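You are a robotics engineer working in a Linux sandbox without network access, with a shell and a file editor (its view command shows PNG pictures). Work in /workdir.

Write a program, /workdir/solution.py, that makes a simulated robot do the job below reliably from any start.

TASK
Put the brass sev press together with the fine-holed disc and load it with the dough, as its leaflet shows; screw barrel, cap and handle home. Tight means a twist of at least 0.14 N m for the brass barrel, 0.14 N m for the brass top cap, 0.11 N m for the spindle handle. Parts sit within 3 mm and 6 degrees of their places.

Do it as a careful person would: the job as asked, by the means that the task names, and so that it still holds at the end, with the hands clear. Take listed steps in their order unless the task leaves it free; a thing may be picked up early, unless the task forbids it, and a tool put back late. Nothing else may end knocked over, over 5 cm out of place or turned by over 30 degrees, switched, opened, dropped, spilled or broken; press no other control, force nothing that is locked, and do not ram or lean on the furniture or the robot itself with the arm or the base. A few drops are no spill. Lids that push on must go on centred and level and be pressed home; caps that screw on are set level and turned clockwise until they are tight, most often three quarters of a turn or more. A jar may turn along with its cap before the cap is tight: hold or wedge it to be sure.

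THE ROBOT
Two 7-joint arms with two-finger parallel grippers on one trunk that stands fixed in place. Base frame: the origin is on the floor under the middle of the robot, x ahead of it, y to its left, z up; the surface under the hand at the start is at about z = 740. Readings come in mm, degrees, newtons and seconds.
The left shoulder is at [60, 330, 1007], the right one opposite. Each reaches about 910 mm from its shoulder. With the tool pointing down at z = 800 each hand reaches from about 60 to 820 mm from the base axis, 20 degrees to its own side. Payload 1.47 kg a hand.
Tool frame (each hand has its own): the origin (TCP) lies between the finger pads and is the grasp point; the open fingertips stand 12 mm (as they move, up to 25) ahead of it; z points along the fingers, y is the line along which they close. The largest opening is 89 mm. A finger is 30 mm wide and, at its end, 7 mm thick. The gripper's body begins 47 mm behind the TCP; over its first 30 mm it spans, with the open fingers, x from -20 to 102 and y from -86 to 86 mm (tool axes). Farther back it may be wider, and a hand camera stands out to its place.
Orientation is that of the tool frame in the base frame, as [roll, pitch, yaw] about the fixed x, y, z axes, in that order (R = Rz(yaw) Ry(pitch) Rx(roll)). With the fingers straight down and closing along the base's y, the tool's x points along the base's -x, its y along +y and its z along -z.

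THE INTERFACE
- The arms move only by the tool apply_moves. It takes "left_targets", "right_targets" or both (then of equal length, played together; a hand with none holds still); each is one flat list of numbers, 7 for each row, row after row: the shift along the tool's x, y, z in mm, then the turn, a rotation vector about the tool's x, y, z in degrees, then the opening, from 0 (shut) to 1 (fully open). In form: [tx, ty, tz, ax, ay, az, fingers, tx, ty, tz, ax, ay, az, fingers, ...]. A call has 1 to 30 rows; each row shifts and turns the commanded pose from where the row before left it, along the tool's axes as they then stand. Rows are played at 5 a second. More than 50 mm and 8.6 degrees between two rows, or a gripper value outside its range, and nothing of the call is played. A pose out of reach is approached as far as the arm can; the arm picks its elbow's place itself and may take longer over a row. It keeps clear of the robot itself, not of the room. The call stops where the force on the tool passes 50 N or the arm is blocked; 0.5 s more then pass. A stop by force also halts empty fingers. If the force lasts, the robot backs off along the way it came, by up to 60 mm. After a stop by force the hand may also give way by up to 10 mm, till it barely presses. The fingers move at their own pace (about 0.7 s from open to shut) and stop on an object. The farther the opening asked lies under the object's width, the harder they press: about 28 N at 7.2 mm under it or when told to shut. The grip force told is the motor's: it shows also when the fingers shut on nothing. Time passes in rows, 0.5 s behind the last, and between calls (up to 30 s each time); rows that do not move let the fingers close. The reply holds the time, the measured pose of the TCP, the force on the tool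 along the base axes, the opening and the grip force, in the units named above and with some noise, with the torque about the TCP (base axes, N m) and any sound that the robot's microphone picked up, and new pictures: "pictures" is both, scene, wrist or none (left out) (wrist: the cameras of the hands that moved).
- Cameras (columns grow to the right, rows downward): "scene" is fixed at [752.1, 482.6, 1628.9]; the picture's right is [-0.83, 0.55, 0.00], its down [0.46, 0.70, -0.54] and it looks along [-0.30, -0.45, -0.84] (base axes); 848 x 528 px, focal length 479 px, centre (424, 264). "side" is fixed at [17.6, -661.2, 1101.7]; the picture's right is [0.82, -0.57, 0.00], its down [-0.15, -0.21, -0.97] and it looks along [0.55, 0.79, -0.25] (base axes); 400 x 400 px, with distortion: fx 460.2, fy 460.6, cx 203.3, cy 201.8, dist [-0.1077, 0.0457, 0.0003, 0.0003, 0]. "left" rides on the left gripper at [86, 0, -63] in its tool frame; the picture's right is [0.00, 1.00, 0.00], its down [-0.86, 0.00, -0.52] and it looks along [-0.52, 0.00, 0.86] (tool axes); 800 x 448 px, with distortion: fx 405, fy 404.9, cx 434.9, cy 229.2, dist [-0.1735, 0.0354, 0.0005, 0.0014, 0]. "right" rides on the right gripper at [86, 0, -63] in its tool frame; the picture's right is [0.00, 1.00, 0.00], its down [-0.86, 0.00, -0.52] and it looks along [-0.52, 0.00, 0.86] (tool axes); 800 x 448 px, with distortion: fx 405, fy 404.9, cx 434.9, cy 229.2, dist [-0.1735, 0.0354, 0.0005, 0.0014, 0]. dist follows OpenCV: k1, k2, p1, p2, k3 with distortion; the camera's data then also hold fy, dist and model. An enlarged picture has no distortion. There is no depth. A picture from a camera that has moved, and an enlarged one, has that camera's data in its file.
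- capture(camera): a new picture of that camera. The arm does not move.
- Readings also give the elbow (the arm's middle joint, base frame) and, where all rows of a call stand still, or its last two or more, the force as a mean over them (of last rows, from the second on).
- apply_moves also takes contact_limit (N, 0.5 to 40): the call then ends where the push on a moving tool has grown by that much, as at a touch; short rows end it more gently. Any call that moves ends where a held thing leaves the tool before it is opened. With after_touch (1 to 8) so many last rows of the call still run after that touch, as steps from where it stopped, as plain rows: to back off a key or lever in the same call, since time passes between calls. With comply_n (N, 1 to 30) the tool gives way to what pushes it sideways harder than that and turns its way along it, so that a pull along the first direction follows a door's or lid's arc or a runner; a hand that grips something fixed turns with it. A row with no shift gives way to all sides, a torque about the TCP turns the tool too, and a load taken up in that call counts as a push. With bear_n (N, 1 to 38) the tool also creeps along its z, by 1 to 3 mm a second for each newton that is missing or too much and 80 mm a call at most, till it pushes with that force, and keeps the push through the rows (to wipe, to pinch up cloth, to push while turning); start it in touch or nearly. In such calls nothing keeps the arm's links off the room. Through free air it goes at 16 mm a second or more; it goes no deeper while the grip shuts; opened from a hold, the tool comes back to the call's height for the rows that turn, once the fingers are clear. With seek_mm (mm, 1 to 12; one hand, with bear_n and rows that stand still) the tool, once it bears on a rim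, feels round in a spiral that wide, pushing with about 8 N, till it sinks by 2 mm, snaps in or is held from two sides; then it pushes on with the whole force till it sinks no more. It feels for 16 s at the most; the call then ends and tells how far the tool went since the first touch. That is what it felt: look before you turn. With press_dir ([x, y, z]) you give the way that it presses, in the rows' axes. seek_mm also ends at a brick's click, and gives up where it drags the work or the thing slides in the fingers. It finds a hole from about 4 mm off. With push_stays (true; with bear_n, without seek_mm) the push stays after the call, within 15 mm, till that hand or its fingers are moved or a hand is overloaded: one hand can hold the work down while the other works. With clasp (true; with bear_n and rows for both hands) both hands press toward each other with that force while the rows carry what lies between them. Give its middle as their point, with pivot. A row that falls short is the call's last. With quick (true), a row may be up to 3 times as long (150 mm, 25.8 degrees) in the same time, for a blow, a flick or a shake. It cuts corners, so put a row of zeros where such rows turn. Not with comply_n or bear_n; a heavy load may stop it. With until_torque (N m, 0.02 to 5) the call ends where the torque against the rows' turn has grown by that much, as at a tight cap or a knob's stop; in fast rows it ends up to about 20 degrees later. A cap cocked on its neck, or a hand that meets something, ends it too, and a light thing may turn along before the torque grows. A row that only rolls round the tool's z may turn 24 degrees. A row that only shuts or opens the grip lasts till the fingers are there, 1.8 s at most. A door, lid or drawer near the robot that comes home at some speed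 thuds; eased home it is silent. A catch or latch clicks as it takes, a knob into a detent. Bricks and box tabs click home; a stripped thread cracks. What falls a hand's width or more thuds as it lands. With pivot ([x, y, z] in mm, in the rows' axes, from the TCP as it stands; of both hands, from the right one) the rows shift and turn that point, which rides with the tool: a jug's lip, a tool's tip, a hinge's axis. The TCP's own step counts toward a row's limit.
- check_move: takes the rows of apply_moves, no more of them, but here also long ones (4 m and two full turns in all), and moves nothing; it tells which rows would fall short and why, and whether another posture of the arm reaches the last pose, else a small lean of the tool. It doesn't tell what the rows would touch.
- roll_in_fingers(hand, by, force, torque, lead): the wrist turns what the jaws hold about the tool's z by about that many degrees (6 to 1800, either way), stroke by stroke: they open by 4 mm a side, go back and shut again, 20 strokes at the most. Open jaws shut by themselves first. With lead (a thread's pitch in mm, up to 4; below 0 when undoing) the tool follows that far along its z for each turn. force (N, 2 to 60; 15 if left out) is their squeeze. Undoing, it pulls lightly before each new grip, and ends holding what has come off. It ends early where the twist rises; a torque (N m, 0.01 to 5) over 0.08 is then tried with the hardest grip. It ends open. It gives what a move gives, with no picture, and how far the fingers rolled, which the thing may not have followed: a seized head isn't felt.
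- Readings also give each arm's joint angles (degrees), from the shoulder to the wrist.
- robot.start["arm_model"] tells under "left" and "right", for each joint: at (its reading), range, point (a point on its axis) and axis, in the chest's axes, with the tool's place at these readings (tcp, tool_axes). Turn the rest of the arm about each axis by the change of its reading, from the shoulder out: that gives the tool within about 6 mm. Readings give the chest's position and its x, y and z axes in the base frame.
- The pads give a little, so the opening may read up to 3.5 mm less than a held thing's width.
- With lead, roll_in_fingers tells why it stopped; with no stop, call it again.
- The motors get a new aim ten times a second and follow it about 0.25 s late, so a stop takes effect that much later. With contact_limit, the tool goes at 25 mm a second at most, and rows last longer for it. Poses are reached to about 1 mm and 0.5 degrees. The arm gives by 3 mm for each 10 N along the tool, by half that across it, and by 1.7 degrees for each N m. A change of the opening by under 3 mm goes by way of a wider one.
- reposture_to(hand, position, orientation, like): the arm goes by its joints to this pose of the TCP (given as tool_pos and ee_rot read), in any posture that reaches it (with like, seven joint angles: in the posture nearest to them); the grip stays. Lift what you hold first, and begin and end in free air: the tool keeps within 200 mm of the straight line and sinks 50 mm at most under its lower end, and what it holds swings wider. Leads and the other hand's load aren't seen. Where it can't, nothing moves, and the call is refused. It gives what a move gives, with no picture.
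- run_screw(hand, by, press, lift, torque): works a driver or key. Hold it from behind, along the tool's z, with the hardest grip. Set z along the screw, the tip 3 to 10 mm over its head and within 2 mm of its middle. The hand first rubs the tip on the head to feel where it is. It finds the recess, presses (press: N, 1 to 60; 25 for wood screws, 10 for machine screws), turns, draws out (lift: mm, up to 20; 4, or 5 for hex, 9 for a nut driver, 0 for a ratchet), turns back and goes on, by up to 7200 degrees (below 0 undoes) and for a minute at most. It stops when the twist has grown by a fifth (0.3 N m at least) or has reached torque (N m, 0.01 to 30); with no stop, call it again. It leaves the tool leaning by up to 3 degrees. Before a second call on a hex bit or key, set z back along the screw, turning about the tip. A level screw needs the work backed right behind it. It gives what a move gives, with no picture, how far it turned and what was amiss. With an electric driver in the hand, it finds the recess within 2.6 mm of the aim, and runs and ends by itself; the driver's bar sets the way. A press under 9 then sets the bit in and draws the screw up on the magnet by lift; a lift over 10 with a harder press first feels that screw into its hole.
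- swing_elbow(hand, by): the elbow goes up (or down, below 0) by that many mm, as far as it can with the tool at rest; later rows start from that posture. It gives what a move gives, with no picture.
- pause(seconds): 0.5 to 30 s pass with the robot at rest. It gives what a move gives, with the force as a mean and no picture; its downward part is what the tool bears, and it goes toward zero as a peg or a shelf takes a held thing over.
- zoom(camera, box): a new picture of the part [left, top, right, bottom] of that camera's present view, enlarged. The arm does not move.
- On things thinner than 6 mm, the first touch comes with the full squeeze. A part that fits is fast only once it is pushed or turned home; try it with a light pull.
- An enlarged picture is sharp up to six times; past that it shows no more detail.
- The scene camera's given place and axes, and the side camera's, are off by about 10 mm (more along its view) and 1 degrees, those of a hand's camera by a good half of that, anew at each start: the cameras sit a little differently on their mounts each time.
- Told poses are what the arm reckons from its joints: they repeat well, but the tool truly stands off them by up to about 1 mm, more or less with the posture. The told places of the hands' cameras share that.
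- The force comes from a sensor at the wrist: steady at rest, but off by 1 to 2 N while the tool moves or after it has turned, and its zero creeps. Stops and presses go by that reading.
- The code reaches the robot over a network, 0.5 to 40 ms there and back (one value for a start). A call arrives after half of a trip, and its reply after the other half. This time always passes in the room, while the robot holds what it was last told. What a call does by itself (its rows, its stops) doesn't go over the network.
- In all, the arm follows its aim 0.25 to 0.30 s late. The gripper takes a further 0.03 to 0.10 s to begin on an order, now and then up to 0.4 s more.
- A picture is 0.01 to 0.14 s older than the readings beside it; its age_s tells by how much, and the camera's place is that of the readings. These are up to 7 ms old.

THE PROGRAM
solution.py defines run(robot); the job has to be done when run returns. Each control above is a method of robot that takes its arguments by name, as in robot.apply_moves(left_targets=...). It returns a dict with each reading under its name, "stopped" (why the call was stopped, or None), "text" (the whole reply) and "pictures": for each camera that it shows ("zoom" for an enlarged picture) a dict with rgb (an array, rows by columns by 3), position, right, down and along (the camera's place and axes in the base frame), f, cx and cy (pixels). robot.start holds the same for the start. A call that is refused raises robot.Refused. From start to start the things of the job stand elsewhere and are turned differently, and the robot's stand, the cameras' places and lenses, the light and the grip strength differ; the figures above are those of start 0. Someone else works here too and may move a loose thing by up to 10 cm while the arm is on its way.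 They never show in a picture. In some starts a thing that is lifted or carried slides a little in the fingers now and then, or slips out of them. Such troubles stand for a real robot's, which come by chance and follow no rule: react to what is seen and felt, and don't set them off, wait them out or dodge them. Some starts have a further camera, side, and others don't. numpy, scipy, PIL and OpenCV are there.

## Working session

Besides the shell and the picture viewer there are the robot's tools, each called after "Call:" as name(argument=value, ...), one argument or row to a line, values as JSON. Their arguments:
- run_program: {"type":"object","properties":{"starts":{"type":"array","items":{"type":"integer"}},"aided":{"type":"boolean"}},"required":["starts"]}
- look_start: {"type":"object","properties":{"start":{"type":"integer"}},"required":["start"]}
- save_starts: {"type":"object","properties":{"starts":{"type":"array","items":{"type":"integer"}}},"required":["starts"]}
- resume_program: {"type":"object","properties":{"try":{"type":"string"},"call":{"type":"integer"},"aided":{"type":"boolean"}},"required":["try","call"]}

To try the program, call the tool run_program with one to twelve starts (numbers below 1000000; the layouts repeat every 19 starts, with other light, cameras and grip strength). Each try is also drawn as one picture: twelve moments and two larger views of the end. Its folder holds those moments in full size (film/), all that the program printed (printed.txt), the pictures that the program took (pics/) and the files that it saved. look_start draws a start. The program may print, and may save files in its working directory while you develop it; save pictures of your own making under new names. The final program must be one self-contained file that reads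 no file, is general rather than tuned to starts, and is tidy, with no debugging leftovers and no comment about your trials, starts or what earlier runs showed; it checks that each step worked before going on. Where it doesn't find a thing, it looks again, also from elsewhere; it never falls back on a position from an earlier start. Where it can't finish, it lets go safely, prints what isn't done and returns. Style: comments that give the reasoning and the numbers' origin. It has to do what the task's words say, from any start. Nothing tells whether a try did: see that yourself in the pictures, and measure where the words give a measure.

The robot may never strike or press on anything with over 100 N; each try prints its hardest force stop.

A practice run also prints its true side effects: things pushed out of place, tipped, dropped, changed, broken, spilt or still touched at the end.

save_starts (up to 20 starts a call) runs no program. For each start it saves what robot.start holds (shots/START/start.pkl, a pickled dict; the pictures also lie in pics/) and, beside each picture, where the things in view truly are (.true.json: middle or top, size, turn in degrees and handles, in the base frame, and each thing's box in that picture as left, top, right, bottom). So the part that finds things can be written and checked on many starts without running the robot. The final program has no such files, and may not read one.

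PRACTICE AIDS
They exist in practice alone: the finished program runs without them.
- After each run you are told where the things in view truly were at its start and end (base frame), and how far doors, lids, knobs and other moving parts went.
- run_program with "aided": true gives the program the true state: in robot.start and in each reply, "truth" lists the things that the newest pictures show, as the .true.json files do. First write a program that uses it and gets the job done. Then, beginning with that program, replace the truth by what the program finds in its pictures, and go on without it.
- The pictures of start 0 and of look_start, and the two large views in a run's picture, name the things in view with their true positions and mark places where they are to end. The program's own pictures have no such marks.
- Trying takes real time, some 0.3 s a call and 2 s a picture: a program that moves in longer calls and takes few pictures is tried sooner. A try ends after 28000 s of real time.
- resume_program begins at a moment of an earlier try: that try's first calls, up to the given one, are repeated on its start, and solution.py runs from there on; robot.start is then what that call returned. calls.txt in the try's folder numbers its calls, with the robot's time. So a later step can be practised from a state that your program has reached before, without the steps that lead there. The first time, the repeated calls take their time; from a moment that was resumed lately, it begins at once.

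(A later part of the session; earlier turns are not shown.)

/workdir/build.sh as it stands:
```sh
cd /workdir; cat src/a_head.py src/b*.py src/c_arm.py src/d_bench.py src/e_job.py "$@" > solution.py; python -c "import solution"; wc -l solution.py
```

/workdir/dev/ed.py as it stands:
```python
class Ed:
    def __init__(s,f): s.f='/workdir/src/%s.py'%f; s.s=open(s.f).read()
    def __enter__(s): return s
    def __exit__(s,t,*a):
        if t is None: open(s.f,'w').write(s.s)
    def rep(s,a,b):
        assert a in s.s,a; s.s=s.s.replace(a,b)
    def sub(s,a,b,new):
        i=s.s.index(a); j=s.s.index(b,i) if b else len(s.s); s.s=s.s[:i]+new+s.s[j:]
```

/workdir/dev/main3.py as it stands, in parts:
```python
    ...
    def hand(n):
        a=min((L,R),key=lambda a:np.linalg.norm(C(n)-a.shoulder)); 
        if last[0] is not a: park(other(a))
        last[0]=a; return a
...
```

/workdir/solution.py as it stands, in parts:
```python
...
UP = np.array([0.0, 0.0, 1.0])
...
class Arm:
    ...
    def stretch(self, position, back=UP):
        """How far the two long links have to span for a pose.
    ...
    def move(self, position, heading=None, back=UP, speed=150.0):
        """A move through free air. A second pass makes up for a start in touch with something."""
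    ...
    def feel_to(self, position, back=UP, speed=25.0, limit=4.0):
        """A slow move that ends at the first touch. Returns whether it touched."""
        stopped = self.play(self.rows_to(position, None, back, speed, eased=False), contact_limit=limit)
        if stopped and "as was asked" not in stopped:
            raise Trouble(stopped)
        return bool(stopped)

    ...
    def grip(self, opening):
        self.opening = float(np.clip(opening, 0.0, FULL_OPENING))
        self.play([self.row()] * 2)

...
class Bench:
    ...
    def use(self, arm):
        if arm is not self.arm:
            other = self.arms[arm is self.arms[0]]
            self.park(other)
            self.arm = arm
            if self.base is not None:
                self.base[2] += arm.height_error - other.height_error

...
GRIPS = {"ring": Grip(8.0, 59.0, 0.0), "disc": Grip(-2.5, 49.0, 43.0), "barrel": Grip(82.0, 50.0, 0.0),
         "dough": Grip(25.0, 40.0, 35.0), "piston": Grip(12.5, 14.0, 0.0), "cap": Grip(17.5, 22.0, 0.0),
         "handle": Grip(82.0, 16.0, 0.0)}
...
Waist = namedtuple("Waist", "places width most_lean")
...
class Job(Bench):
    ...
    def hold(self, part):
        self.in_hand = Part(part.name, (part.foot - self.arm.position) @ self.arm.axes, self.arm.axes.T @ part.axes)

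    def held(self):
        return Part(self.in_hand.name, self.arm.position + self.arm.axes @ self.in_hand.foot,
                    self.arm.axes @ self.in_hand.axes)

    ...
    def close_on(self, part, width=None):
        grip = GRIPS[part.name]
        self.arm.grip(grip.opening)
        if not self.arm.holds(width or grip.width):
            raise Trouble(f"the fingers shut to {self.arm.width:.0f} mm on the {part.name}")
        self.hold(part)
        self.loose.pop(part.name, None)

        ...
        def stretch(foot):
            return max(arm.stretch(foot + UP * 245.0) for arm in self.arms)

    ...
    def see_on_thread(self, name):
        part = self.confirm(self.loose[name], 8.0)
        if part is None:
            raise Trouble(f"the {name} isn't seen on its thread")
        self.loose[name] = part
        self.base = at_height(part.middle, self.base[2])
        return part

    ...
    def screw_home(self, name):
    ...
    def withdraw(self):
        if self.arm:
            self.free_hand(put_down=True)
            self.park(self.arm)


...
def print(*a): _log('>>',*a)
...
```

```bash
cd /workdir; cp -r src /tmp/src_before_tidy; cd dev; python - <<'E'
from ed import Ed
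with Ed('c_arm') as e:
    e.rep("so the start's view serves to place the box.","so its first view serves to place the box.")
    e.rep('''    def feel_to(self, position, back=UP, speed=25.0, limit=4.0):
        """A slow move that ends at the first touch. Returns whether it touched."""
''','''    def feel_to(self, position, back=UP, speed=25.0, limit=4.0):
        """A slow move that ends at the first touch. Returns whether it touched.

        The limit, in newtons, has to exceed the 1 to 2 by which the sensor errs on the move.
        """
''')
    e.rep('''        """Turns the hand quickly about its own axis, in free air."""
''','''        """Turns the hand quickly about its own axis, in free air; such rows may turn 24 degrees."""
''')
with Ed('d_bench') as e:
    e.rep('''        """Finds the ring and calibrates a hand on it."""
''','''        """Finds the ring and calibrates a hand on it; anew if the ring is moved meanwhile."""
''')
    e.rep('''    def use(self, arm):
''','''    def use(self, arm):
        """Makes an arm the working one."""
''')
with Ed('e_job') as e:
    e.rep('''          "handle": Waist((58.0, 48.0), 10.0, 90.0)}''','''          "handle": Waist((58.0, 48.0), 10.0, 90.0), "disc": Waist((0.75,), 49.0, 68.0)}''')
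    e.rep('''    def hold(self, part):
''','''    def hold(self, part):
        """Notes how a part sits in the working hand."""
''')
    e.rep('''    def held(self):
''','''    def held(self):
        """The held part where it is now."""
''')
    e.rep('''        for heading in (60.0, -40.0, 110.0, -100.0):
''','''        # Each further look is from another side.
        for heading in (60.0, -40.0, 110.0, -100.0):
''')
    e.rep('''    def close_on(self, part, width=None):
''','''    def close_on(self, part, width=None):
        """Shuts the fingers and checks by their opening that they have the part."""
''')
    e.rep('''        arm.grip(GRIPS[part.name].width + 22.0 if part.name != "handle" else 50.0)
''','''        # 11 mm to spare on each side, and more for the handle's bar, which may lie askew.
        arm.grip(GRIPS[part.name].width + 22.0 if part.name != "handle" else 50.0)
''')
    e.rep('''        def stretch(foot):
''','''        def stretch(foot):
            # The capped press, a gap and the handle put the TCP 245 mm over the ring's foot.
''')
    e.rep('''        turn = 135.0 - arm.wrist
''','''        # Strokes run from 135 to -130 degrees, well inside the 175 at which joint 7 ends.
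        turn = 135.0 - arm.wrist
''')
    e.rep('''    def see_on_thread(self, name):
''','''    def see_on_thread(self, name):
        """Measures a part on its thread, and by it the press, which creeps on the block as it is turned."""
''')
    e.rep('''    def screw_home(self, name):
''','''    def screw_home(self, name):
        """Runs a part down its thread until it is seen to be home and felt to be tight."""
''')
    e.rep('''        return part.tilt < 5.0 and offset[2]''','''        # A little stricter than the task's 6 degrees and 3 mm.
        return part.tilt < 5.0 and offset[2]''')
    e.rep('''    def withdraw(self):
''','''    def withdraw(self):
        """Leaves the working hand empty and clear of the press, like the other one."""
''')
E
cd /workdir; sh build.sh; awk 'length>120{print FILENAME": "FNR}' solution.py; (python -m pyflakes solution.py; python -m pycodestyle --max-line-length=120 solution.py) 2>&1 | head; python - <<'E'
import ast,re,collections
s=open('/workdir/solution.py').read(); t=ast.parse(s)
words=collections.Counter(re.findall(r'[A-Za-z_]\w*',s))
names=[n.name for n in ast.walk(t) if isinstance(n,(ast.FunctionDef,ast.ClassDef))]
loads=collections.Counter([n.id for n in ast.walk(t) if isinstance(n,ast.Name) and isinstance(n.ctx,ast.Load)]+[n.attr for n in ast.walk(t) if isinstance(n,ast.Attribute) and isinstance(n.ctx,ast.Load)])
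print('unused defs',[n for n in names if not loads[n] and n!='__init__'])
print('unused attrs',{n.attr for n in ast.walk(t) if isinstance(n,ast.Attribute) and isinstance(n.ctx,ast.Store) and not loads[n.attr]})
for f in ast.walk(t):
    if isinstance(f,ast.FunctionDef):
        L={n.id for n in ast.walk(f) if isinstance(n,ast.Name) and isinstance(n.ctx,ast.Load)}
        u=({n.id for n in ast.walk(f) if isinstance(n,ast.Name) and isinstance(n.ctx,ast.Store)}|{a.arg for a in f.args.args})-L-{'_','self'}
        if u: print(f.name,u)
print('imports',[a.asname or a.name for n in t.body if isinstance(n,(ast.Import,ast.ImportFrom)) for a in n.names if not loads[a.asname or a.name]])
L=s.split('\n')
print('blank3',[i for i in range(len(L)-3) if L[i]==L[i+1]==L[i+2]==''],'banner',[ (i,L[i-2]==L[i-1]=='') for i in range(len(L)-1) if L[i].startswith('# ---') and L[i+1].startswith('# ') ])
E
grep -niE "truth|open\(|trial|debug|earlier|pickle|\bstarts?\b|\brun[s ]" solution.py | cut -c1-130
```

```text
1782 solution.py
python3.13: No module named pyflakes
python3.13: No module named pycodestyle
unused defs ['run']
unused attrs set()
imports []
blank3 [104] banner [(107, True), (279, True), (489, True), (709, False), (985, True), (1263, True)]
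383:    """How well the picture's edges run along a part's outline (-1 to 1), for each small shift of the part."""
431:        # An edge is a peak well above the grain that runs the outline's way; near ones are preferred.
719:        self.readings = robot.start
735:    runs from the shoulder to the hand. With the tool pointing down this is close
736:    to the angle of joint 7, so turning from one heading to another never runs
741:        start = rig.robot.start
742:        model = start["arm_model"][side]
746:        self.shoulder = np.array(start["chest position"]) + np.array(model["point"][0]) @ start["chest axes"]
752:        self.first_view = View(start["pictures"][side], self)
808:        start, start_lean, start_yaw = here, swing_vector(UP, self.back), self.heading + self.bearing(here)
818:            point = start + share * (position - start)
850:        """A move through free air. A second pass makes up for a start in touch with something."""
1015:        for picture in robot.start["pictures"].values():
1285:# which it is run in and tightened. The ring slips on the block at about 0.008 N m for
1606:        start = mouth + unit(offset) * 19.0 + UP * (tip_reach(0.0) + 0.8)
1608:        arm.move(at_height(start, arm.position[2]), self.clearest_heading(start, 0.0, "press", near=arm.heading))
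1609:        arm.feel_to(start + UP * 12.0)
1610:        arm.feel_to(start, speed=6.0, limit=2.5)
1614:        arm.rise(start[2] + 50.0)
1623:        # Strokes run from 135 to -130 degrees, well inside the 175 at which joint 7 ends.
1664:        """Runs a part down its thread until it is seen to be home and felt to be tight."""
```

```bash
cd /workdir; python - <<'E'
import glob
for i,f in enumerate(sorted(glob.glob('src/[a-e]*.py'))):
    s=open(f).read().strip('\n')+'\n'
    open(f,'w').write(('\n\n' if i else '')+s)
E
cd dev; python - <<'E'
from ed import Ed
with Ed('c_arm') as e:
    e.rep("A second pass makes up for a start in touch with something.","A second pass makes up for setting out in touch with something.")
E
cd ..; sh build.sh; awk 'length>120{print FILENAME": "FNR}' solution.py; tail -12 solution.py; md5sum solution.py; cp solution.py /tmp/final_v1.py
```

```text
1782 solution.py
            self.park(self.arm)


def run(robot):
    job = Job(robot)
    for stage in (job.build, job.withdraw):
        try:
            stage()
        except Trouble as trouble:
            print(f"Stopped: {trouble}.")
    left = [name for name in STEPS if name not in job.built]
    print(f"Not done: {', '.join(left)}." if left else "The press is put together and loaded.")
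fbc6bfddcc7dd238f8fec4ae425ca221  solution.py
```

Call:
run_program(
  starts=[2001,2002,2003,2004,2005,2006,2007,2008,2009,2010,2011,2012],
)

```text
start 2001: the program ran to its end; ended at 658 s after 456 calls; force stops 0; side effects: none; picture: runs/050_start2001/film.png
truly, at the start (base frame, mm): brass foot ring middle [455.0, 80.0, 775.0], turned 139.0 degrees; fine-holed disc middle [415.0, 316.0, 763.0], turned -88.0 degrees; gram dough roll middle [564.0, -117.0, 780.0], turned 48.0 degrees; brass piston middle [464.0, -103.0, 762.0], turned -169.0 degrees; brass barrel middle [285.0, 20.0, 797.0], turned -164.0 degrees; brass top cap middle [283.0, 202.0, 763.0], turned -137.0 degrees; spindle handle middle [481.0, -192.0, 802.0], turned -88.0 degrees; slotted disc middle [373.0, 225.0, 763.0], turned -88.0 degrees; blue board middle [403.0, 65.0, 760.0], turned -88.0 degrees; star disc middle [325.0, 313.0, 763.0], turned -88.0 degrees; sev press leaflet middle [790.0, 136.0, 873.0], turned -77.0 degrees
truly, at the end (base frame, mm): brass foot ring middle [446.0, 86.0, 775.0], turned 116.0 degrees; fine-holed disc middle [446.0, 87.0, 773.0], turned -111.0 degrees; gram dough roll middle [447.0, 86.0, 804.0], turned 26.0 degrees; brass piston middle [446.0, 86.0, 847.0], turned 168.0 degrees; brass barrel middle [446.0, 86.0, 822.0], turned 175.0 degrees; brass top cap middle [446.0, 86.0, 871.0], turned -161.0 degrees; spindle handle middle [446.0, 86.0, 914.0], turned -99.0 degrees; star disc middle [325.0, 313.0, 763.0], turned -88.0 degrees; slotted disc middle [373.0, 225.0, 763.0], turned -88.0 degrees; saffron napkin middle [483.0, -462.0, 760.0], its own corners [[573.0, -388.0, 741.0], [464.0, -417.0, 741.0], [414.0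, -450.0, 741.0], [533.0, -529.0, 744.0]], 23% lying open; blue board middle [404.0, 65.0, 760.0], turned -88.0 degrees
The barrel is home, twisted with 0.40 N m.
Trouble with the dough: the dough is no longer between the fingers.
The cap is home, twisted with 0.45 N m.
The handle is home, twisted with 0.25 N m.
The press is put together and loaded.

start 2002: the program ran to its end; ended at 631 s after 430 calls; force stops 0; side effects: none; picture: runs/050_start2002/film.png
truly, at the start (base frame, mm): brass foot ring middle [501.0, -11.0, 775.0], turned -130.0 degrees; fine-holed disc middle [468.0, 267.0, 763.0], turned -88.0 degrees; gram dough roll middle [376.0, -262.0, 780.0], turned 149.0 degrees; brass piston middle [390.0, -6.0, 762.0], turned 126.0 degrees; brass barrel middle [514.0, 177.0, 797.0], turned 123.0 degrees; brass top cap middle [636.0, -223.0, 762.0], turned 39.0 degrees; spindle handle middle [533.0, -241.0, 802.0], turned -88.0 degrees; slotted disc middle [426.0, 176.0, 763.0], turned -88.0 degrees; star disc middle [378.0, 264.0, 763.0], turned -88.0 degrees; saffron napkin middle [533.0, -462.0, 760.0], its own corners [[623.0, -387.0, 741.0], [514.0, -417.0, 741.0], [464.0, -450.0, 741.0], [584.0, -529.0, 744.0]], 23% lying open; blue board middle [455.0, 16.0, 760.0], turned -88.0 degrees; sev press leaflet middle [807.0, 215.0, 873.0], turned -90.0 degrees; red checked tea towel middle [759.0, -495.0, 767.0], its own corners [[885.0, -530.0, 745.0], [783.0, -494.0, 741.0], [620.0, -455.0, 743.0], [757.0, -422.0, 741.0]], 18% lying open
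truly, at the end (base frame, mm): brass foot ring middle [499.0, -7.0, 775.0], turned -168.0 degrees; fine-holed disc middle [498.0, -7.0, 773.0], turned -176.0 degrees; gram dough roll middle [498.0, -7.0, 804.0], turned 118.0 degrees; brass piston middle [499.0, -7.0, 847.0], turned 82.0 degrees; brass barrel middle [499.0, -7.0, 822.0], turned 86.0 degrees; brass top cap middle [499.0, -7.0, 871.0], turned 8.0 degrees; spindle handle middle [499.0, -7.0, 914.0], turned -91.0 degrees; star disc middle [378.0, 264.0, 763.0], turned -88.0 degrees; saffron napkin middle [533.0, -462.0, 760.0], its own corners [[623.0, -387.0, 741.0], [514.0, -417.0, 741.0], [464.0, -450.0, 741.0], [584.0, -529.0, 744.0]], 23% lying open; slotted disc middle [426.0, 176.0, 763.0], turned -88.0 degrees
The barrel is home, twisted with 0.44 N m.
Trouble with the dough: stopped in row 4 (right hand): the held thing left the tool; the commanded pose is now the measured one.
The cap is home, twisted with 0.47 N m.
The handle is home, twisted with 0.19 N m.
The press is put together and loaded.

start 2003: the program ran to its end; ended at 645 s after 444 calls; force stops 0; side effects: none; picture: runs/050_start2003/film.png
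truly, at the start (base frame, mm): brass foot ring middle [472.0, 95.0, 775.0], turned 142.0 degrees; fine-holed disc middle [485.0, 350.0, 763.0], turned -90.0 degrees; gram dough roll middle [348.0, -153.0, 780.0], turned -141.0 degrees; brass piston middle [474.0, -65.0, 762.0], turned 125.0 degrees; brass barrel middle [605.0, 228.0, 797.0], turned 99.0 degrees; brass top cap middle [579.0, -56.0, 763.0], turned -19.0 degrees; spindle handle middle [535.0, -160.0, 802.0], turned -90.0 degrees; slotted disc middle [440.0, 260.0, 763.0], turned -90.0 degrees; blue board middle [465.0, 100.0, 760.0], turned -90.0 degrees; star disc middle [395.0, 350.0, 763.0], turned -90.0 degrees; sev press leaflet middle [777.0, 215.0, 873.0], turned -93.0 degrees
truly, at the end (base frame, mm): brass foot ring middle [466.0, 97.0, 775.0], turned 121.0 degrees; fine-holed disc middle [466.0, 98.0, 773.0], turned -115.0 degrees; gram dough roll middle [465.0, 97.0, 804.0], turned -158.0 degrees; brass piston middle [466.0, 98.0, 847.0], turned 116.0 degrees; brass barrel middle [466.0, 97.0, 822.0], turned 78.0 degrees; brass top cap middle [466.0, 97.0, 871.0], turned -36.0 degrees; spindle handle middle [466.0, 97.0, 914.0], turned -104.0 degrees; star disc middle [395.0, 350.0, 763.0], turned -90.0 degrees; slotted disc middle [440.0, 260.0, 763.0], turned -90.0 degrees; saffron napkin middle [533.0, -412.0, 760.0], its own corners [[623.0, -338.0, 741.0], [514.0, -367.0, 741.0], [464.0, -400.0, 741.0], [583.0, -479.0, 744.0]], 23% lying open; blue board middle [466.0, 100.0, 760.0], turned -90.0 degrees
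The barrel is home, twisted with 0.47 N m.
The cap is home, twisted with 0.45 N m.
The handle is home, twisted with 0.25 N m.
The press is put together and loaded.

start 2004: the program ran to its end; ended at 630 s after 424 calls; force stops 0; side effects: none; picture: runs/050_start2004/film.png
truly, at the start (base frame, mm): brass foot ring middle [536.0, -29.0, 775.0], turned 165.0 degrees; fine-holed disc middle [523.0, 240.0, 763.0], turned -90.0 degrees; gram dough roll middle [528.0, -263.0, 780.0], turned -72.0 degrees; brass piston middle [375.0, -56.0, 762.0], turned 6.0 degrees; brass barrel middle [608.0, 250.0, 797.0], turned 30.0 degrees; brass top cap middle [669.0, -71.0, 763.0], turned 178.0 degrees; spindle handle middle [574.0, -269.0, 802.0], turned -90.0 degrees; slotted disc middle [478.0, 150.0, 763.0], turned -90.0 degrees; star disc middle [433.0, 240.0, 763.0], turned -90.0 degrees; blue board middle [503.0, -10.0, 760.0], turned -90.0 degrees; saffron napkin middle [583.0, -512.0, 760.0], its own corners [[673.0, -437.0, 741.0], [564.0, -467.0, 741.0], [514.0, -500.0, 741.0], [634.0, -579.0, 744.0]], 23% lying open
truly, at the end (base frame, mm): brass foot ring middle [537.0, -22.0, 775.0], turned 145.0 degrees; fine-holed disc middle [537.0, -23.0, 773.0], turned -107.0 degrees; gram dough roll middle [536.0, -22.0, 804.0], turned -94.0 degrees; brass piston middle [537.0, -22.0, 847.0], turned -19.0 degrees; brass barrel middle [537.0, -22.0, 822.0], turned 10.0 degrees; brass top cap middle [537.0, -22.0, 871.0], turned 146.0 degrees; spindle handle middle [537.0, -22.0, 914.0], turned -110.0 degrees; star disc middle [433.0, 240.0, 763.0], turned -90.0 degrees; slotted disc middle [478.0, 150.0, 763.0], turned -90.0 degrees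; saffron napkin middle [583.0, -512.0, 760.0], its own corners [[673.0, -437.0, 741.0], [564.0, -467.0, 741.0], [514.0, -500.0, 741.0], [634.0, -579.0, 744.0]], 23% lying open
The barrel is home, twisted with 0.43 N m.
The cap is home, twisted with 0.39 N m.
The handle is home, twisted with 0.24 N m.
The press is put together and loaded.

start 2005: the program ran to its end; ended at 655 s after 443 calls; force stops 0; side effects: none; picture: runs/050_start2005/film.png
truly, at the start (base frame, mm): brass foot ring middle [468.0, 118.0, 775.0], turned -45.0 degrees; fine-holed disc middle [418.0, 357.0, 763.0], turned -88.0 degrees; gram dough roll middle [423.0, -4.0, 780.0], turned 151.0 degrees; brass piston middle [245.0, -10.0, 762.0], turned 10.0 degrees; brass barrel middle [343.0, 67.0, 797.0], turned 34.0 degrees; brass top cap middle [463.0, 291.0, 763.0], turned 94.0 degrees; spindle handle middle [481.0, -151.0, 802.0], turned -88.0 degrees; slotted disc middle [375.0, 266.0, 763.0], turned -88.0 degrees; blue board middle [404.0, 107.0, 760.0], turned -88.0 degrees; star disc middle [328.0, 355.0, 763.0], turned -88.0 degrees
truly, at the end (base frame, mm): brass foot ring middle [456.0, 123.0, 775.0], turned -62.0 degrees; fine-holed disc middle [455.0, 124.0, 773.0], turned -156.0 degrees; gram dough roll middle [456.0, 124.0, 804.0], turned 137.0 degrees; brass piston middle [456.0, 124.0, 847.0], turned -4.0 degrees; brass barrel middle [456.0, 123.0, 822.0], turned 13.0 degrees; brass top cap middle [456.0, 123.0, 871.0], turned 70.0 degrees; spindle handle middle [456.0, 123.0, 914.0], turned -96.0 degrees; star disc middle [328.0, 355.0, 763.0], turned -88.0 degrees; saffron napkin middle [483.0, -412.0, 760.0], its own corners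 [[573.0, -337.0, 741.0], [464.0, -367.0, 741.0], [414.0, -400.0, 741.0], [534.0, -479.0, 744.0]], 23% lying open; slotted disc middle [375.0, 266.0, 763.0], turned -88.0 degrees; blue board middle [405.0, 107.0, 760.0], turned -88.0 degrees
The barrel is home, twisted with 0.35 N m.
The cap is home, twisted with 0.48 N m.
The handle is home, twisted with 0.21 N m.
The press is put together and loaded.

start 2006: the program ran to its end; ended at 674 s after 437 calls; force stops 0; side effects: none; picture: runs/050_start2006/film.png
truly, at the start (base frame, mm): brass foot ring middle [462.0, 67.0, 775.0], turned -143.0 degrees; fine-holed disc middle [485.0, 300.0, 763.0], turned -90.0 degrees; gram dough roll middle [613.0, -212.0, 780.0], turned -87.0 degrees; brass piston middle [619.0, -87.0, 762.0], turned -25.0 degrees; brass barrel middle [582.0, 249.0, 797.0], turned 132.0 degrees; brass top cap middle [361.0, 117.0, 763.0], turned 147.0 degrees; spindle handle middle [535.0, -210.0, 802.0], turned -90.0 degrees; slotted disc middle [440.0, 210.0, 763.0], turned -90.0 degrees; star disc middle [395.0, 300.0, 763.0], turned -90.0 degrees; blue board middle [465.0, 50.0, 760.0], turned -90.0 degrees; saffron napkin middle [533.0, -462.0, 760.0], its own corners [[623.0, -387.0, 741.0], [514.0, -417.0, 741.0], [464.0, -450.0, 741.0], [584.0, -529.0, 744.0]], 23% lying open; sev press leaflet middle [831.0, 154.0, 873.0], turned -84.0 degrees
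truly, at the end (base frame, mm): brass foot ring middle [454.0, 78.0, 775.0], turned -148.0 degrees; fine-holed disc middle [454.0, 77.0, 773.0], turned -143.0 degrees; gram dough roll middle [454.0, 79.0, 804.0], turned -88.0 degrees; brass piston middle [455.0, 78.0, 847.0], turned -23.0 degrees; brass barrel middle [454.0, 78.0, 822.0], turned 122.0 degrees; brass top cap middle [454.0, 78.0, 871.0], turned 145.0 degrees; spindle handle middle [454.0, 78.0, 914.0], turned -102.0 degrees; star disc middle [395.0, 300.0, 763.0], turned -90.0 degrees; slotted disc middle [440.0, 210.0, 763.0], turned -90.0 degrees; saffron napkin middle [533.0, -462.0, 760.0], its own corners [[623.0, -387.0, 741.0], [514.0, -417.0, 741.0], [464.0, -450.0, 741.0], [584.0, -529.0, 744.0]], 23% lying open
The barrel is home, twisted with 0.46 N m.
Trouble with the cap: the cap is no longer between the fingers.
The cap is home, twisted with 0.25 N m.
The handle is home, twisted with 0.19 N m.
The press is put together and loaded.

start 2007: the program ran to its end; ended at 670 s after 462 calls; force stops 0; side effects: none; picture: runs/050_start2007/film.png
truly, at the start (base frame, mm): brass foot ring middle [510.0, 162.0, 775.0], turned 13.0 degrees; fine-holed disc middle [529.0, 407.0, 763.0], turned -89.0 degrees; gram dough roll middle [388.0, 81.0, 780.0], turned 143.0 degrees; brass piston middle [416.0, 188.0, 762.0], turned -34.0 degrees; brass barrel middle [609.0, 334.0, 797.0], turned 67.0 degrees; brass top cap middle [517.0, -21.0, 763.0], turned -10.0 degrees; spindle handle middle [586.0, -102.0, 802.0], turned -89.0 degrees; slotted disc middle [485.0, 317.0, 763.0], turned -89.0 degrees; star disc middle [439.0, 406.0, 763.0], turned -89.0 degrees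; blue board middle [512.0, 157.0, 760.0], turned -89.0 degrees
truly, at the end (base frame, mm): brass foot ring middle [504.0, 165.0, 775.0], turned -5.0 degrees; fine-holed disc middle [503.0, 166.0, 773.0], turned -143.0 degrees; gram dough roll middle [503.0, 163.0, 804.0], turned 129.0 degrees; brass piston middle [505.0, 164.0, 847.0], turned -17.0 degrees; brass barrel middle [504.0, 165.0, 822.0], turned 51.0 degrees; brass top cap middle [504.0, 165.0, 871.0], turned -16.0 degrees; spindle handle middle [504.0, 165.0, 914.0], turned -98.0 degrees; star disc middle [440.0, 406.0, 763.0], turned -89.0 degrees; slotted disc middle [486.0, 317.0, 763.0], turned -89.0 degrees; saffron napkin middle [583.0, -362.0, 760.0], its own corners [[673.0, -287.0, 741.0], [564.0, -317.0, 741.0], [514.0, -350.0, 741.0], [634.0, -429.0, 744.0]], 23% lying open; blue board middle [513.0, 158.0, 760.0], turned -89.0 degrees
Trouble with the barrel: stopped in row 3 (left hand): the held thing left the tool; the commanded pose is now the measured one.
The barrel is home, twisted with 0.42 N m.
Trouble with the cap: stopped in row 7 (right hand): the held thing left the tool; the commanded pose is now the measured one.
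The cap is home, twisted with 0.41 N m.
The handle is home, twisted with 0.24 N m.
The press is put together and loaded.

start 2008: the program ran to its end; ended at 623 s after 443 calls; force stops 0; side effects: none; picture: runs/050_start2008/film.png
truly, at the start (base frame, mm): brass foot ring middle [441.0, 111.0, 775.0], turned -151.0 degrees; fine-holed disc middle [418.0, 366.0, 763.0], turned -89.0 degrees; gram dough roll middle [260.0, 201.0, 780.0], turned -60.0 degrees; brass piston middle [340.0, -187.0, 762.0], turned -20.0 degrees; brass barrel middle [516.0, 361.0, 797.0], turned -132.0 degrees; brass top cap middle [521.0, -46.0, 763.0], turned -87.0 degrees; spindle handle middle [476.0, -143.0, 802.0], turned -89.0 degrees; star disc middle [328.0, 365.0, 763.0], turned -89.0 degrees; slotted disc middle [375.0, 276.0, 763.0], turned -89.0 degrees; blue board middle [402.0, 116.0, 760.0], turned -89.0 degrees; sev press leaflet middle [749.0, 247.0, 873.0], turned -75.0 degrees; saffron napkin middle [483.0, -412.0, 760.0], its own corners [[573.0, -337.0, 741.0], [464.0, -367.0, 741.0], [414.0, -400.0, 741.0], [534.0, -479.0, 744.0]], 23% lying open
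truly, at the end (base frame, mm): brass foot ring middle [438.0, 113.0, 775.0], turned 171.0 degrees; fine-holed disc middle [437.0, 113.0, 773.0], turned 169.0 degrees; gram dough roll middle [437.0, 114.0, 804.0], turned -83.0 degrees; brass piston middle [438.0, 113.0, 847.0], turned -44.0 degrees; brass barrel middle [438.0, 113.0, 822.0], turned -174.0 degrees; brass top cap middle [438.0, 113.0, 871.0], turned -117.0 degrees; spindle handle middle [438.0, 113.0, 914.0], turned -104.0 degrees; star disc middle [328.0, 365.0, 763.0], turned -89.0 degrees; slotted disc middle [375.0, 276.0, 763.0], turned -89.0 degrees; saffron napkin middle [483.0, -412.0, 760.0], its own corners [[573.0, -337.0, 741.0], [464.0, -367.0, 741.0], [414.0, -400.0, 741.0], [534.0, -479.0, 744.0]], 23% lying open; blue board middle [403.0, 116.0, 760.0], turned -89.0 degrees
The barrel is home, twisted with 0.47 N m.
The cap is home, twisted with 0.47 N m.
The handle is home, twisted with 0.25 N m.
The press is put together and loaded.

start 2009: the program ran to its end; ended at 650 s after 428 calls; force stops 0; side effects: none; picture: runs/050_start2009/film.png
truly, at the start (base frame, mm): brass foot ring middle [465.0, 11.0, 775.0], turned -76.0 degrees; fine-holed disc middle [423.0, 250.0, 763.0], turned -90.0 degrees; gram dough roll middle [574.0, -94.0, 780.0], turned -76.0 degrees; brass piston middle [284.0, -260.0, 762.0], turned 100.0 degrees; brass barrel middle [471.0, 124.0, 797.0], turned -16.0 degrees; brass top cap middle [329.0, 36.0, 763.0], turned -19.0 degrees; spindle handle middle [478.0, -260.0, 802.0], turned -90.0 degrees; slotted disc middle [379.0, 159.0, 763.0], turned -90.0 degrees; star disc middle [333.0, 249.0, 763.0], turned -90.0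 degrees; blue board middle [405.0, -1.0, 760.0], turned -90.0 degrees; sev press leaflet middle [779.0, 110.0, 873.0], turned -87.0 degrees; saffron napkin middle [483.0, -512.0, 760.0], its own corners [[573.0, -437.0, 741.0], [464.0, -467.0, 741.0], [414.0, -500.0, 741.0], [534.0, -579.0, 744.0]], 23% lying open
truly, at the end (base frame, mm): brass foot ring middle [460.0, 27.0, 775.0], turned -123.0 degrees; fine-holed disc middle [459.0, 26.0, 773.0], turned -161.0 degrees; gram dough roll middle [462.0, 28.0, 804.0], turned -120.0 degrees; brass piston middle [460.0, 28.0, 847.0], turned 59.0 degrees; brass barrel middle [460.0, 27.0, 822.0], turned -65.0 degrees; brass top cap middle [460.0, 27.0, 871.0], turned -58.0 degrees; spindle handle middle [460.0, 27.0, 914.0], turned -112.0 degrees; star disc middle [334.0, 249.0, 763.0], turned -90.0 degrees; saffron napkin middle [483.0, -512.0, 760.0], its own corners [[573.0, -437.0, 741.0], [464.0, -467.0, 741.0], [414.0, -500.0, 741.0], [534.0, -579.0, 744.0]], 23% lying open; slotted disc middle [379.0, 159.0, 763.0], turned -90.0 degrees
The barrel is home, twisted with 0.46 N m.
The cap is home, twisted with 0.45 N m.
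The handle is home, twisted with 0.25 N m.
The press is put together and loaded.

start 2010: the program ran to its end; ended at 638 s after 443 calls; force stops 0; side effects: none; picture: runs/050_start2010/film.png
truly, at the start (base frame, mm): brass foot ring middle [516.0, -16.0, 775.0], turned -118.0 degrees; fine-holed disc middle [533.0, 224.0, 763.0], turned -91.0 degrees; gram dough roll middle [373.0, -104.0, 780.0], turned 144.0 degrees; brass piston middle [400.0, -253.0, 762.0], turned 17.0 degrees; brass barrel middle [419.0, 87.0, 797.0], turned -93.0 degrees; brass top cap middle [635.0, -143.0, 763.0], turned 96.0 degrees; spindle handle middle [571.0, -287.0, 802.0], turned -91.0 degrees; slotted disc middle [486.0, 135.0, 763.0], turned -91.0 degrees; star disc middle [443.0, 226.0, 763.0], turned -91.0 degrees; blue board middle [507.0, -26.0, 760.0], turned -91.0 degrees; saffron napkin middle [583.0, -512.0, 760.0], its own corners [[673.0, -437.0, 741.0], [564.0, -467.0, 741.0], [514.0, -500.0, 741.0], [634.0, -579.0, 744.0]], 23% lying open
truly, at the end (base frame, mm): brass foot ring middle [514.0, -15.0, 775.0], turned -151.0 degrees; fine-holed disc middle [514.0, -14.0, 773.0], turned -134.0 degrees; gram dough roll middle [514.0, -16.0, 804.0], turned 112.0 degrees; brass piston middle [515.0, -14.0, 847.0], turned -2.0 degrees; brass barrel middle [514.0, -15.0, 822.0], turned -127.0 degrees; brass top cap middle [514.0, -15.0, 871.0], turned 69.0 degrees; spindle handle middle [514.0, -15.0, 914.0], turned -100.0 degrees; star disc middle [443.0, 226.0, 763.0], turned -91.0 degrees; slotted disc middle [486.0, 135.0, 763.0], turned -91.0 degrees; saffron napkin middle [583.0, -512.0, 760.0], its own corners [[673.0,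 -437.0, 741.0], [564.0, -467.0, 741.0], [514.0, -500.0, 741.0], [634.0, -579.0, 744.0]], 23% lying open
Trouble with the barrel: the barrel is no longer between the fingers.
The barrel is home, twisted with 0.46 N m.
The cap is home, twisted with 0.49 N m.
The handle is home, twisted with 0.18 N m.
The press is put together and loaded.

start 2011: the program ran to its end; ended at 663 s after 458 calls; force stops 0; side effects: none; picture: runs/050_start2011/film.png
truly, at the start (base frame, mm): brass foot ring middle [597.0, 48.0, 775.0], turned -135.0 degrees; fine-holed disc middle [585.0, 323.0, 763.0], turned -91.0 degrees; gram dough roll middle [400.0, -149.0, 780.0], turned 165.0 degrees; brass piston middle [602.0, -110.0, 762.0], turned 123.0 degrees; brass barrel middle [616.0, 184.0, 797.0], turned -34.0 degrees; brass top cap middle [385.0, 0.0, 761.0], turned 98.0 degrees; spindle handle middle [630.0, -187.0, 802.0], turned -91.0 degrees; star disc middle [495.0, 324.0, 763.0], turned -91.0 degrees
truly, at the end (base frame, mm): brass foot ring middle [591.0, 56.0, 775.0], turned -157.0 degrees; fine-holed disc middle [590.0, 57.0, 773.0], turned -120.0 degrees; gram dough roll middle [591.0, 55.0, 804.0], turned 143.0 degrees; brass piston middle [592.0, 56.0, 847.0], turned 123.0 degrees; brass barrel middle [591.0, 56.0, 822.0], turned -57.0 degrees; brass top cap middle [591.0, 56.0, 871.0], turned 85.0 degrees; spindle handle middle [591.0, 56.0, 914.0], turned -111.0 degrees; star disc middle [495.0, 324.0, 763.0], turned -91.0 degrees; slotted disc middle [539.0, 234.0, 763.0], turned -91.0 degrees; saffron napkin middle [633.0, -412.0, 760.0], its own corners [[723.0, -337.0, 741.0], [614.0, -367.0, 741.0], [564.0, -400.0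, 741.0], [684.0, -479.0, 744.0]], 23% lying open
Trouble with the barrel: the barrel is no longer between the fingers.
The barrel is home, twisted with 0.42 N m.
The cap is home, twisted with 0.32 N m.
The handle is home, twisted with 0.27 N m.
The press is put together and loaded.

start 2012: the program ran to its end; ended at 646 s after 445 calls; force stops 0; side effects: none; picture: runs/050_start2012/film.png
truly, at the start (base frame, mm): brass foot ring middle [458.0, 177.0, 775.0], turned -56.0 degrees; fine-holed disc middle [434.0, 409.0, 763.0], turned -90.0 degrees; gram dough roll middle [310.0, 296.0, 780.0], turned -51.0 degrees; brass piston middle [258.0, 82.0, 762.0], turned -137.0 degrees; brass barrel middle [553.0, 134.0, 797.0], turned 24.0 degrees; brass top cap middle [380.0, -172.0, 760.0], turned 73.0 degrees; spindle handle middle [484.0, -100.0, 802.0], turned -90.0 degrees; slotted disc middle [389.0, 319.0, 763.0], turned -90.0 degrees; star disc middle [344.0, 409.0, 763.0], turned -90.0 degrees; blue board middle [414.0, 159.0, 760.0], turned -90.0 degrees; saffron napkin middle [483.0, -362.0, 760.0], its own corners [[573.0, -288.0, 741.0], [464.0, -317.0, 741.0], [414.0, -350.0, 741.0], [533.0, -429.0, 744.0]], 23% lying open; sev press leaflet middle [809.0, 228.0, 873.0], turned -79.0 degrees
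truly, at the end (base frame, mm): brass foot ring middle [452.0, 182.0, 775.0], turned -79.0 degrees; fine-holed disc middle [453.0, 183.0, 773.0], turned -137.0 degrees; gram dough roll middle [454.0, 183.0, 804.0], turned -72.0 degrees; brass piston middle [452.0, 182.0, 847.0], turned -141.0 degrees; brass barrel middle [452.0, 182.0, 822.0], turned 2.0 degrees; brass top cap middle [452.0, 182.0, 871.0], turned 64.0 degrees; spindle handle middle [452.0, 182.0, 914.0], turned -89.0 degrees; star disc middle [344.0, 409.0, 763.0], turned -90.0 degrees; slotted disc middle [389.0, 319.0, 763.0], turned -90.0 degrees; saffron napkin middle [483.0, -362.0, 760.0], its own corners [[573.0, -288.0, 741.0], [464.0, -317.0, 741.0], [414.0, -350.0, 741.0], [533.0, -429.0, 744.0]], 23% lying open; blue board middle [414.0, 160.0, 760.0], turned -90.0 degrees
The barrel is home, twisted with 0.45 N m.
The cap is home, twisted with 0.48 N m.
The handle is home, twisted with 0.21 N m.
The press is put together and loaded.
```

```bash
cd /workdir; cat > pr.sh <<'E'
for d in /workdir/runs/$1_*; do echo "$(basename $d): $(grep 'is home' $d/printed.txt | awk '{printf "%s ",$7}') $(grep -v 'is home' $d/printed.txt | sed -E 's/stopped in row [0-9]+ //; s/; the commanded.*//; s/The press is put together and loaded./OK/' | tr '\n' '|')"; done
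E
sh pr.sh 050
```

```text
050_start2001: 0.40 0.45 0.25  Trouble with the dough: the dough is no longer between the fingers.|OK|
050_start2002: 0.44 0.47 0.19  Trouble with the dough: (right hand): the held thing left the tool|OK|
050_start2003: 0.47 0.45 0.25  OK|
050_start2004: 0.43 0.39 0.24  OK|
050_start2005: 0.35 0.48 0.21  OK|
050_start2006: 0.46 0.25 0.19  Trouble with the cap: the cap is no longer between the fingers.|OK|
050_start2007: 0.42 0.41 0.24  Trouble with the barrel: (left hand): the held thing left the tool|Trouble with the cap: (right hand): the held thing left the tool|OK|
050_start2008: 0.47 0.47 0.25  OK|
050_start2009: 0.46 0.45 0.25  OK|
050_start2010: 0.46 0.49 0.18  Trouble with the barrel: the barrel is no longer between the fingers.|OK|
050_start2011: 0.42 0.32 0.27  Trouble with the barrel: the barrel is no longer between the fingers.|OK|
050_start2012: 0.45 0.48 0.21  OK|
```

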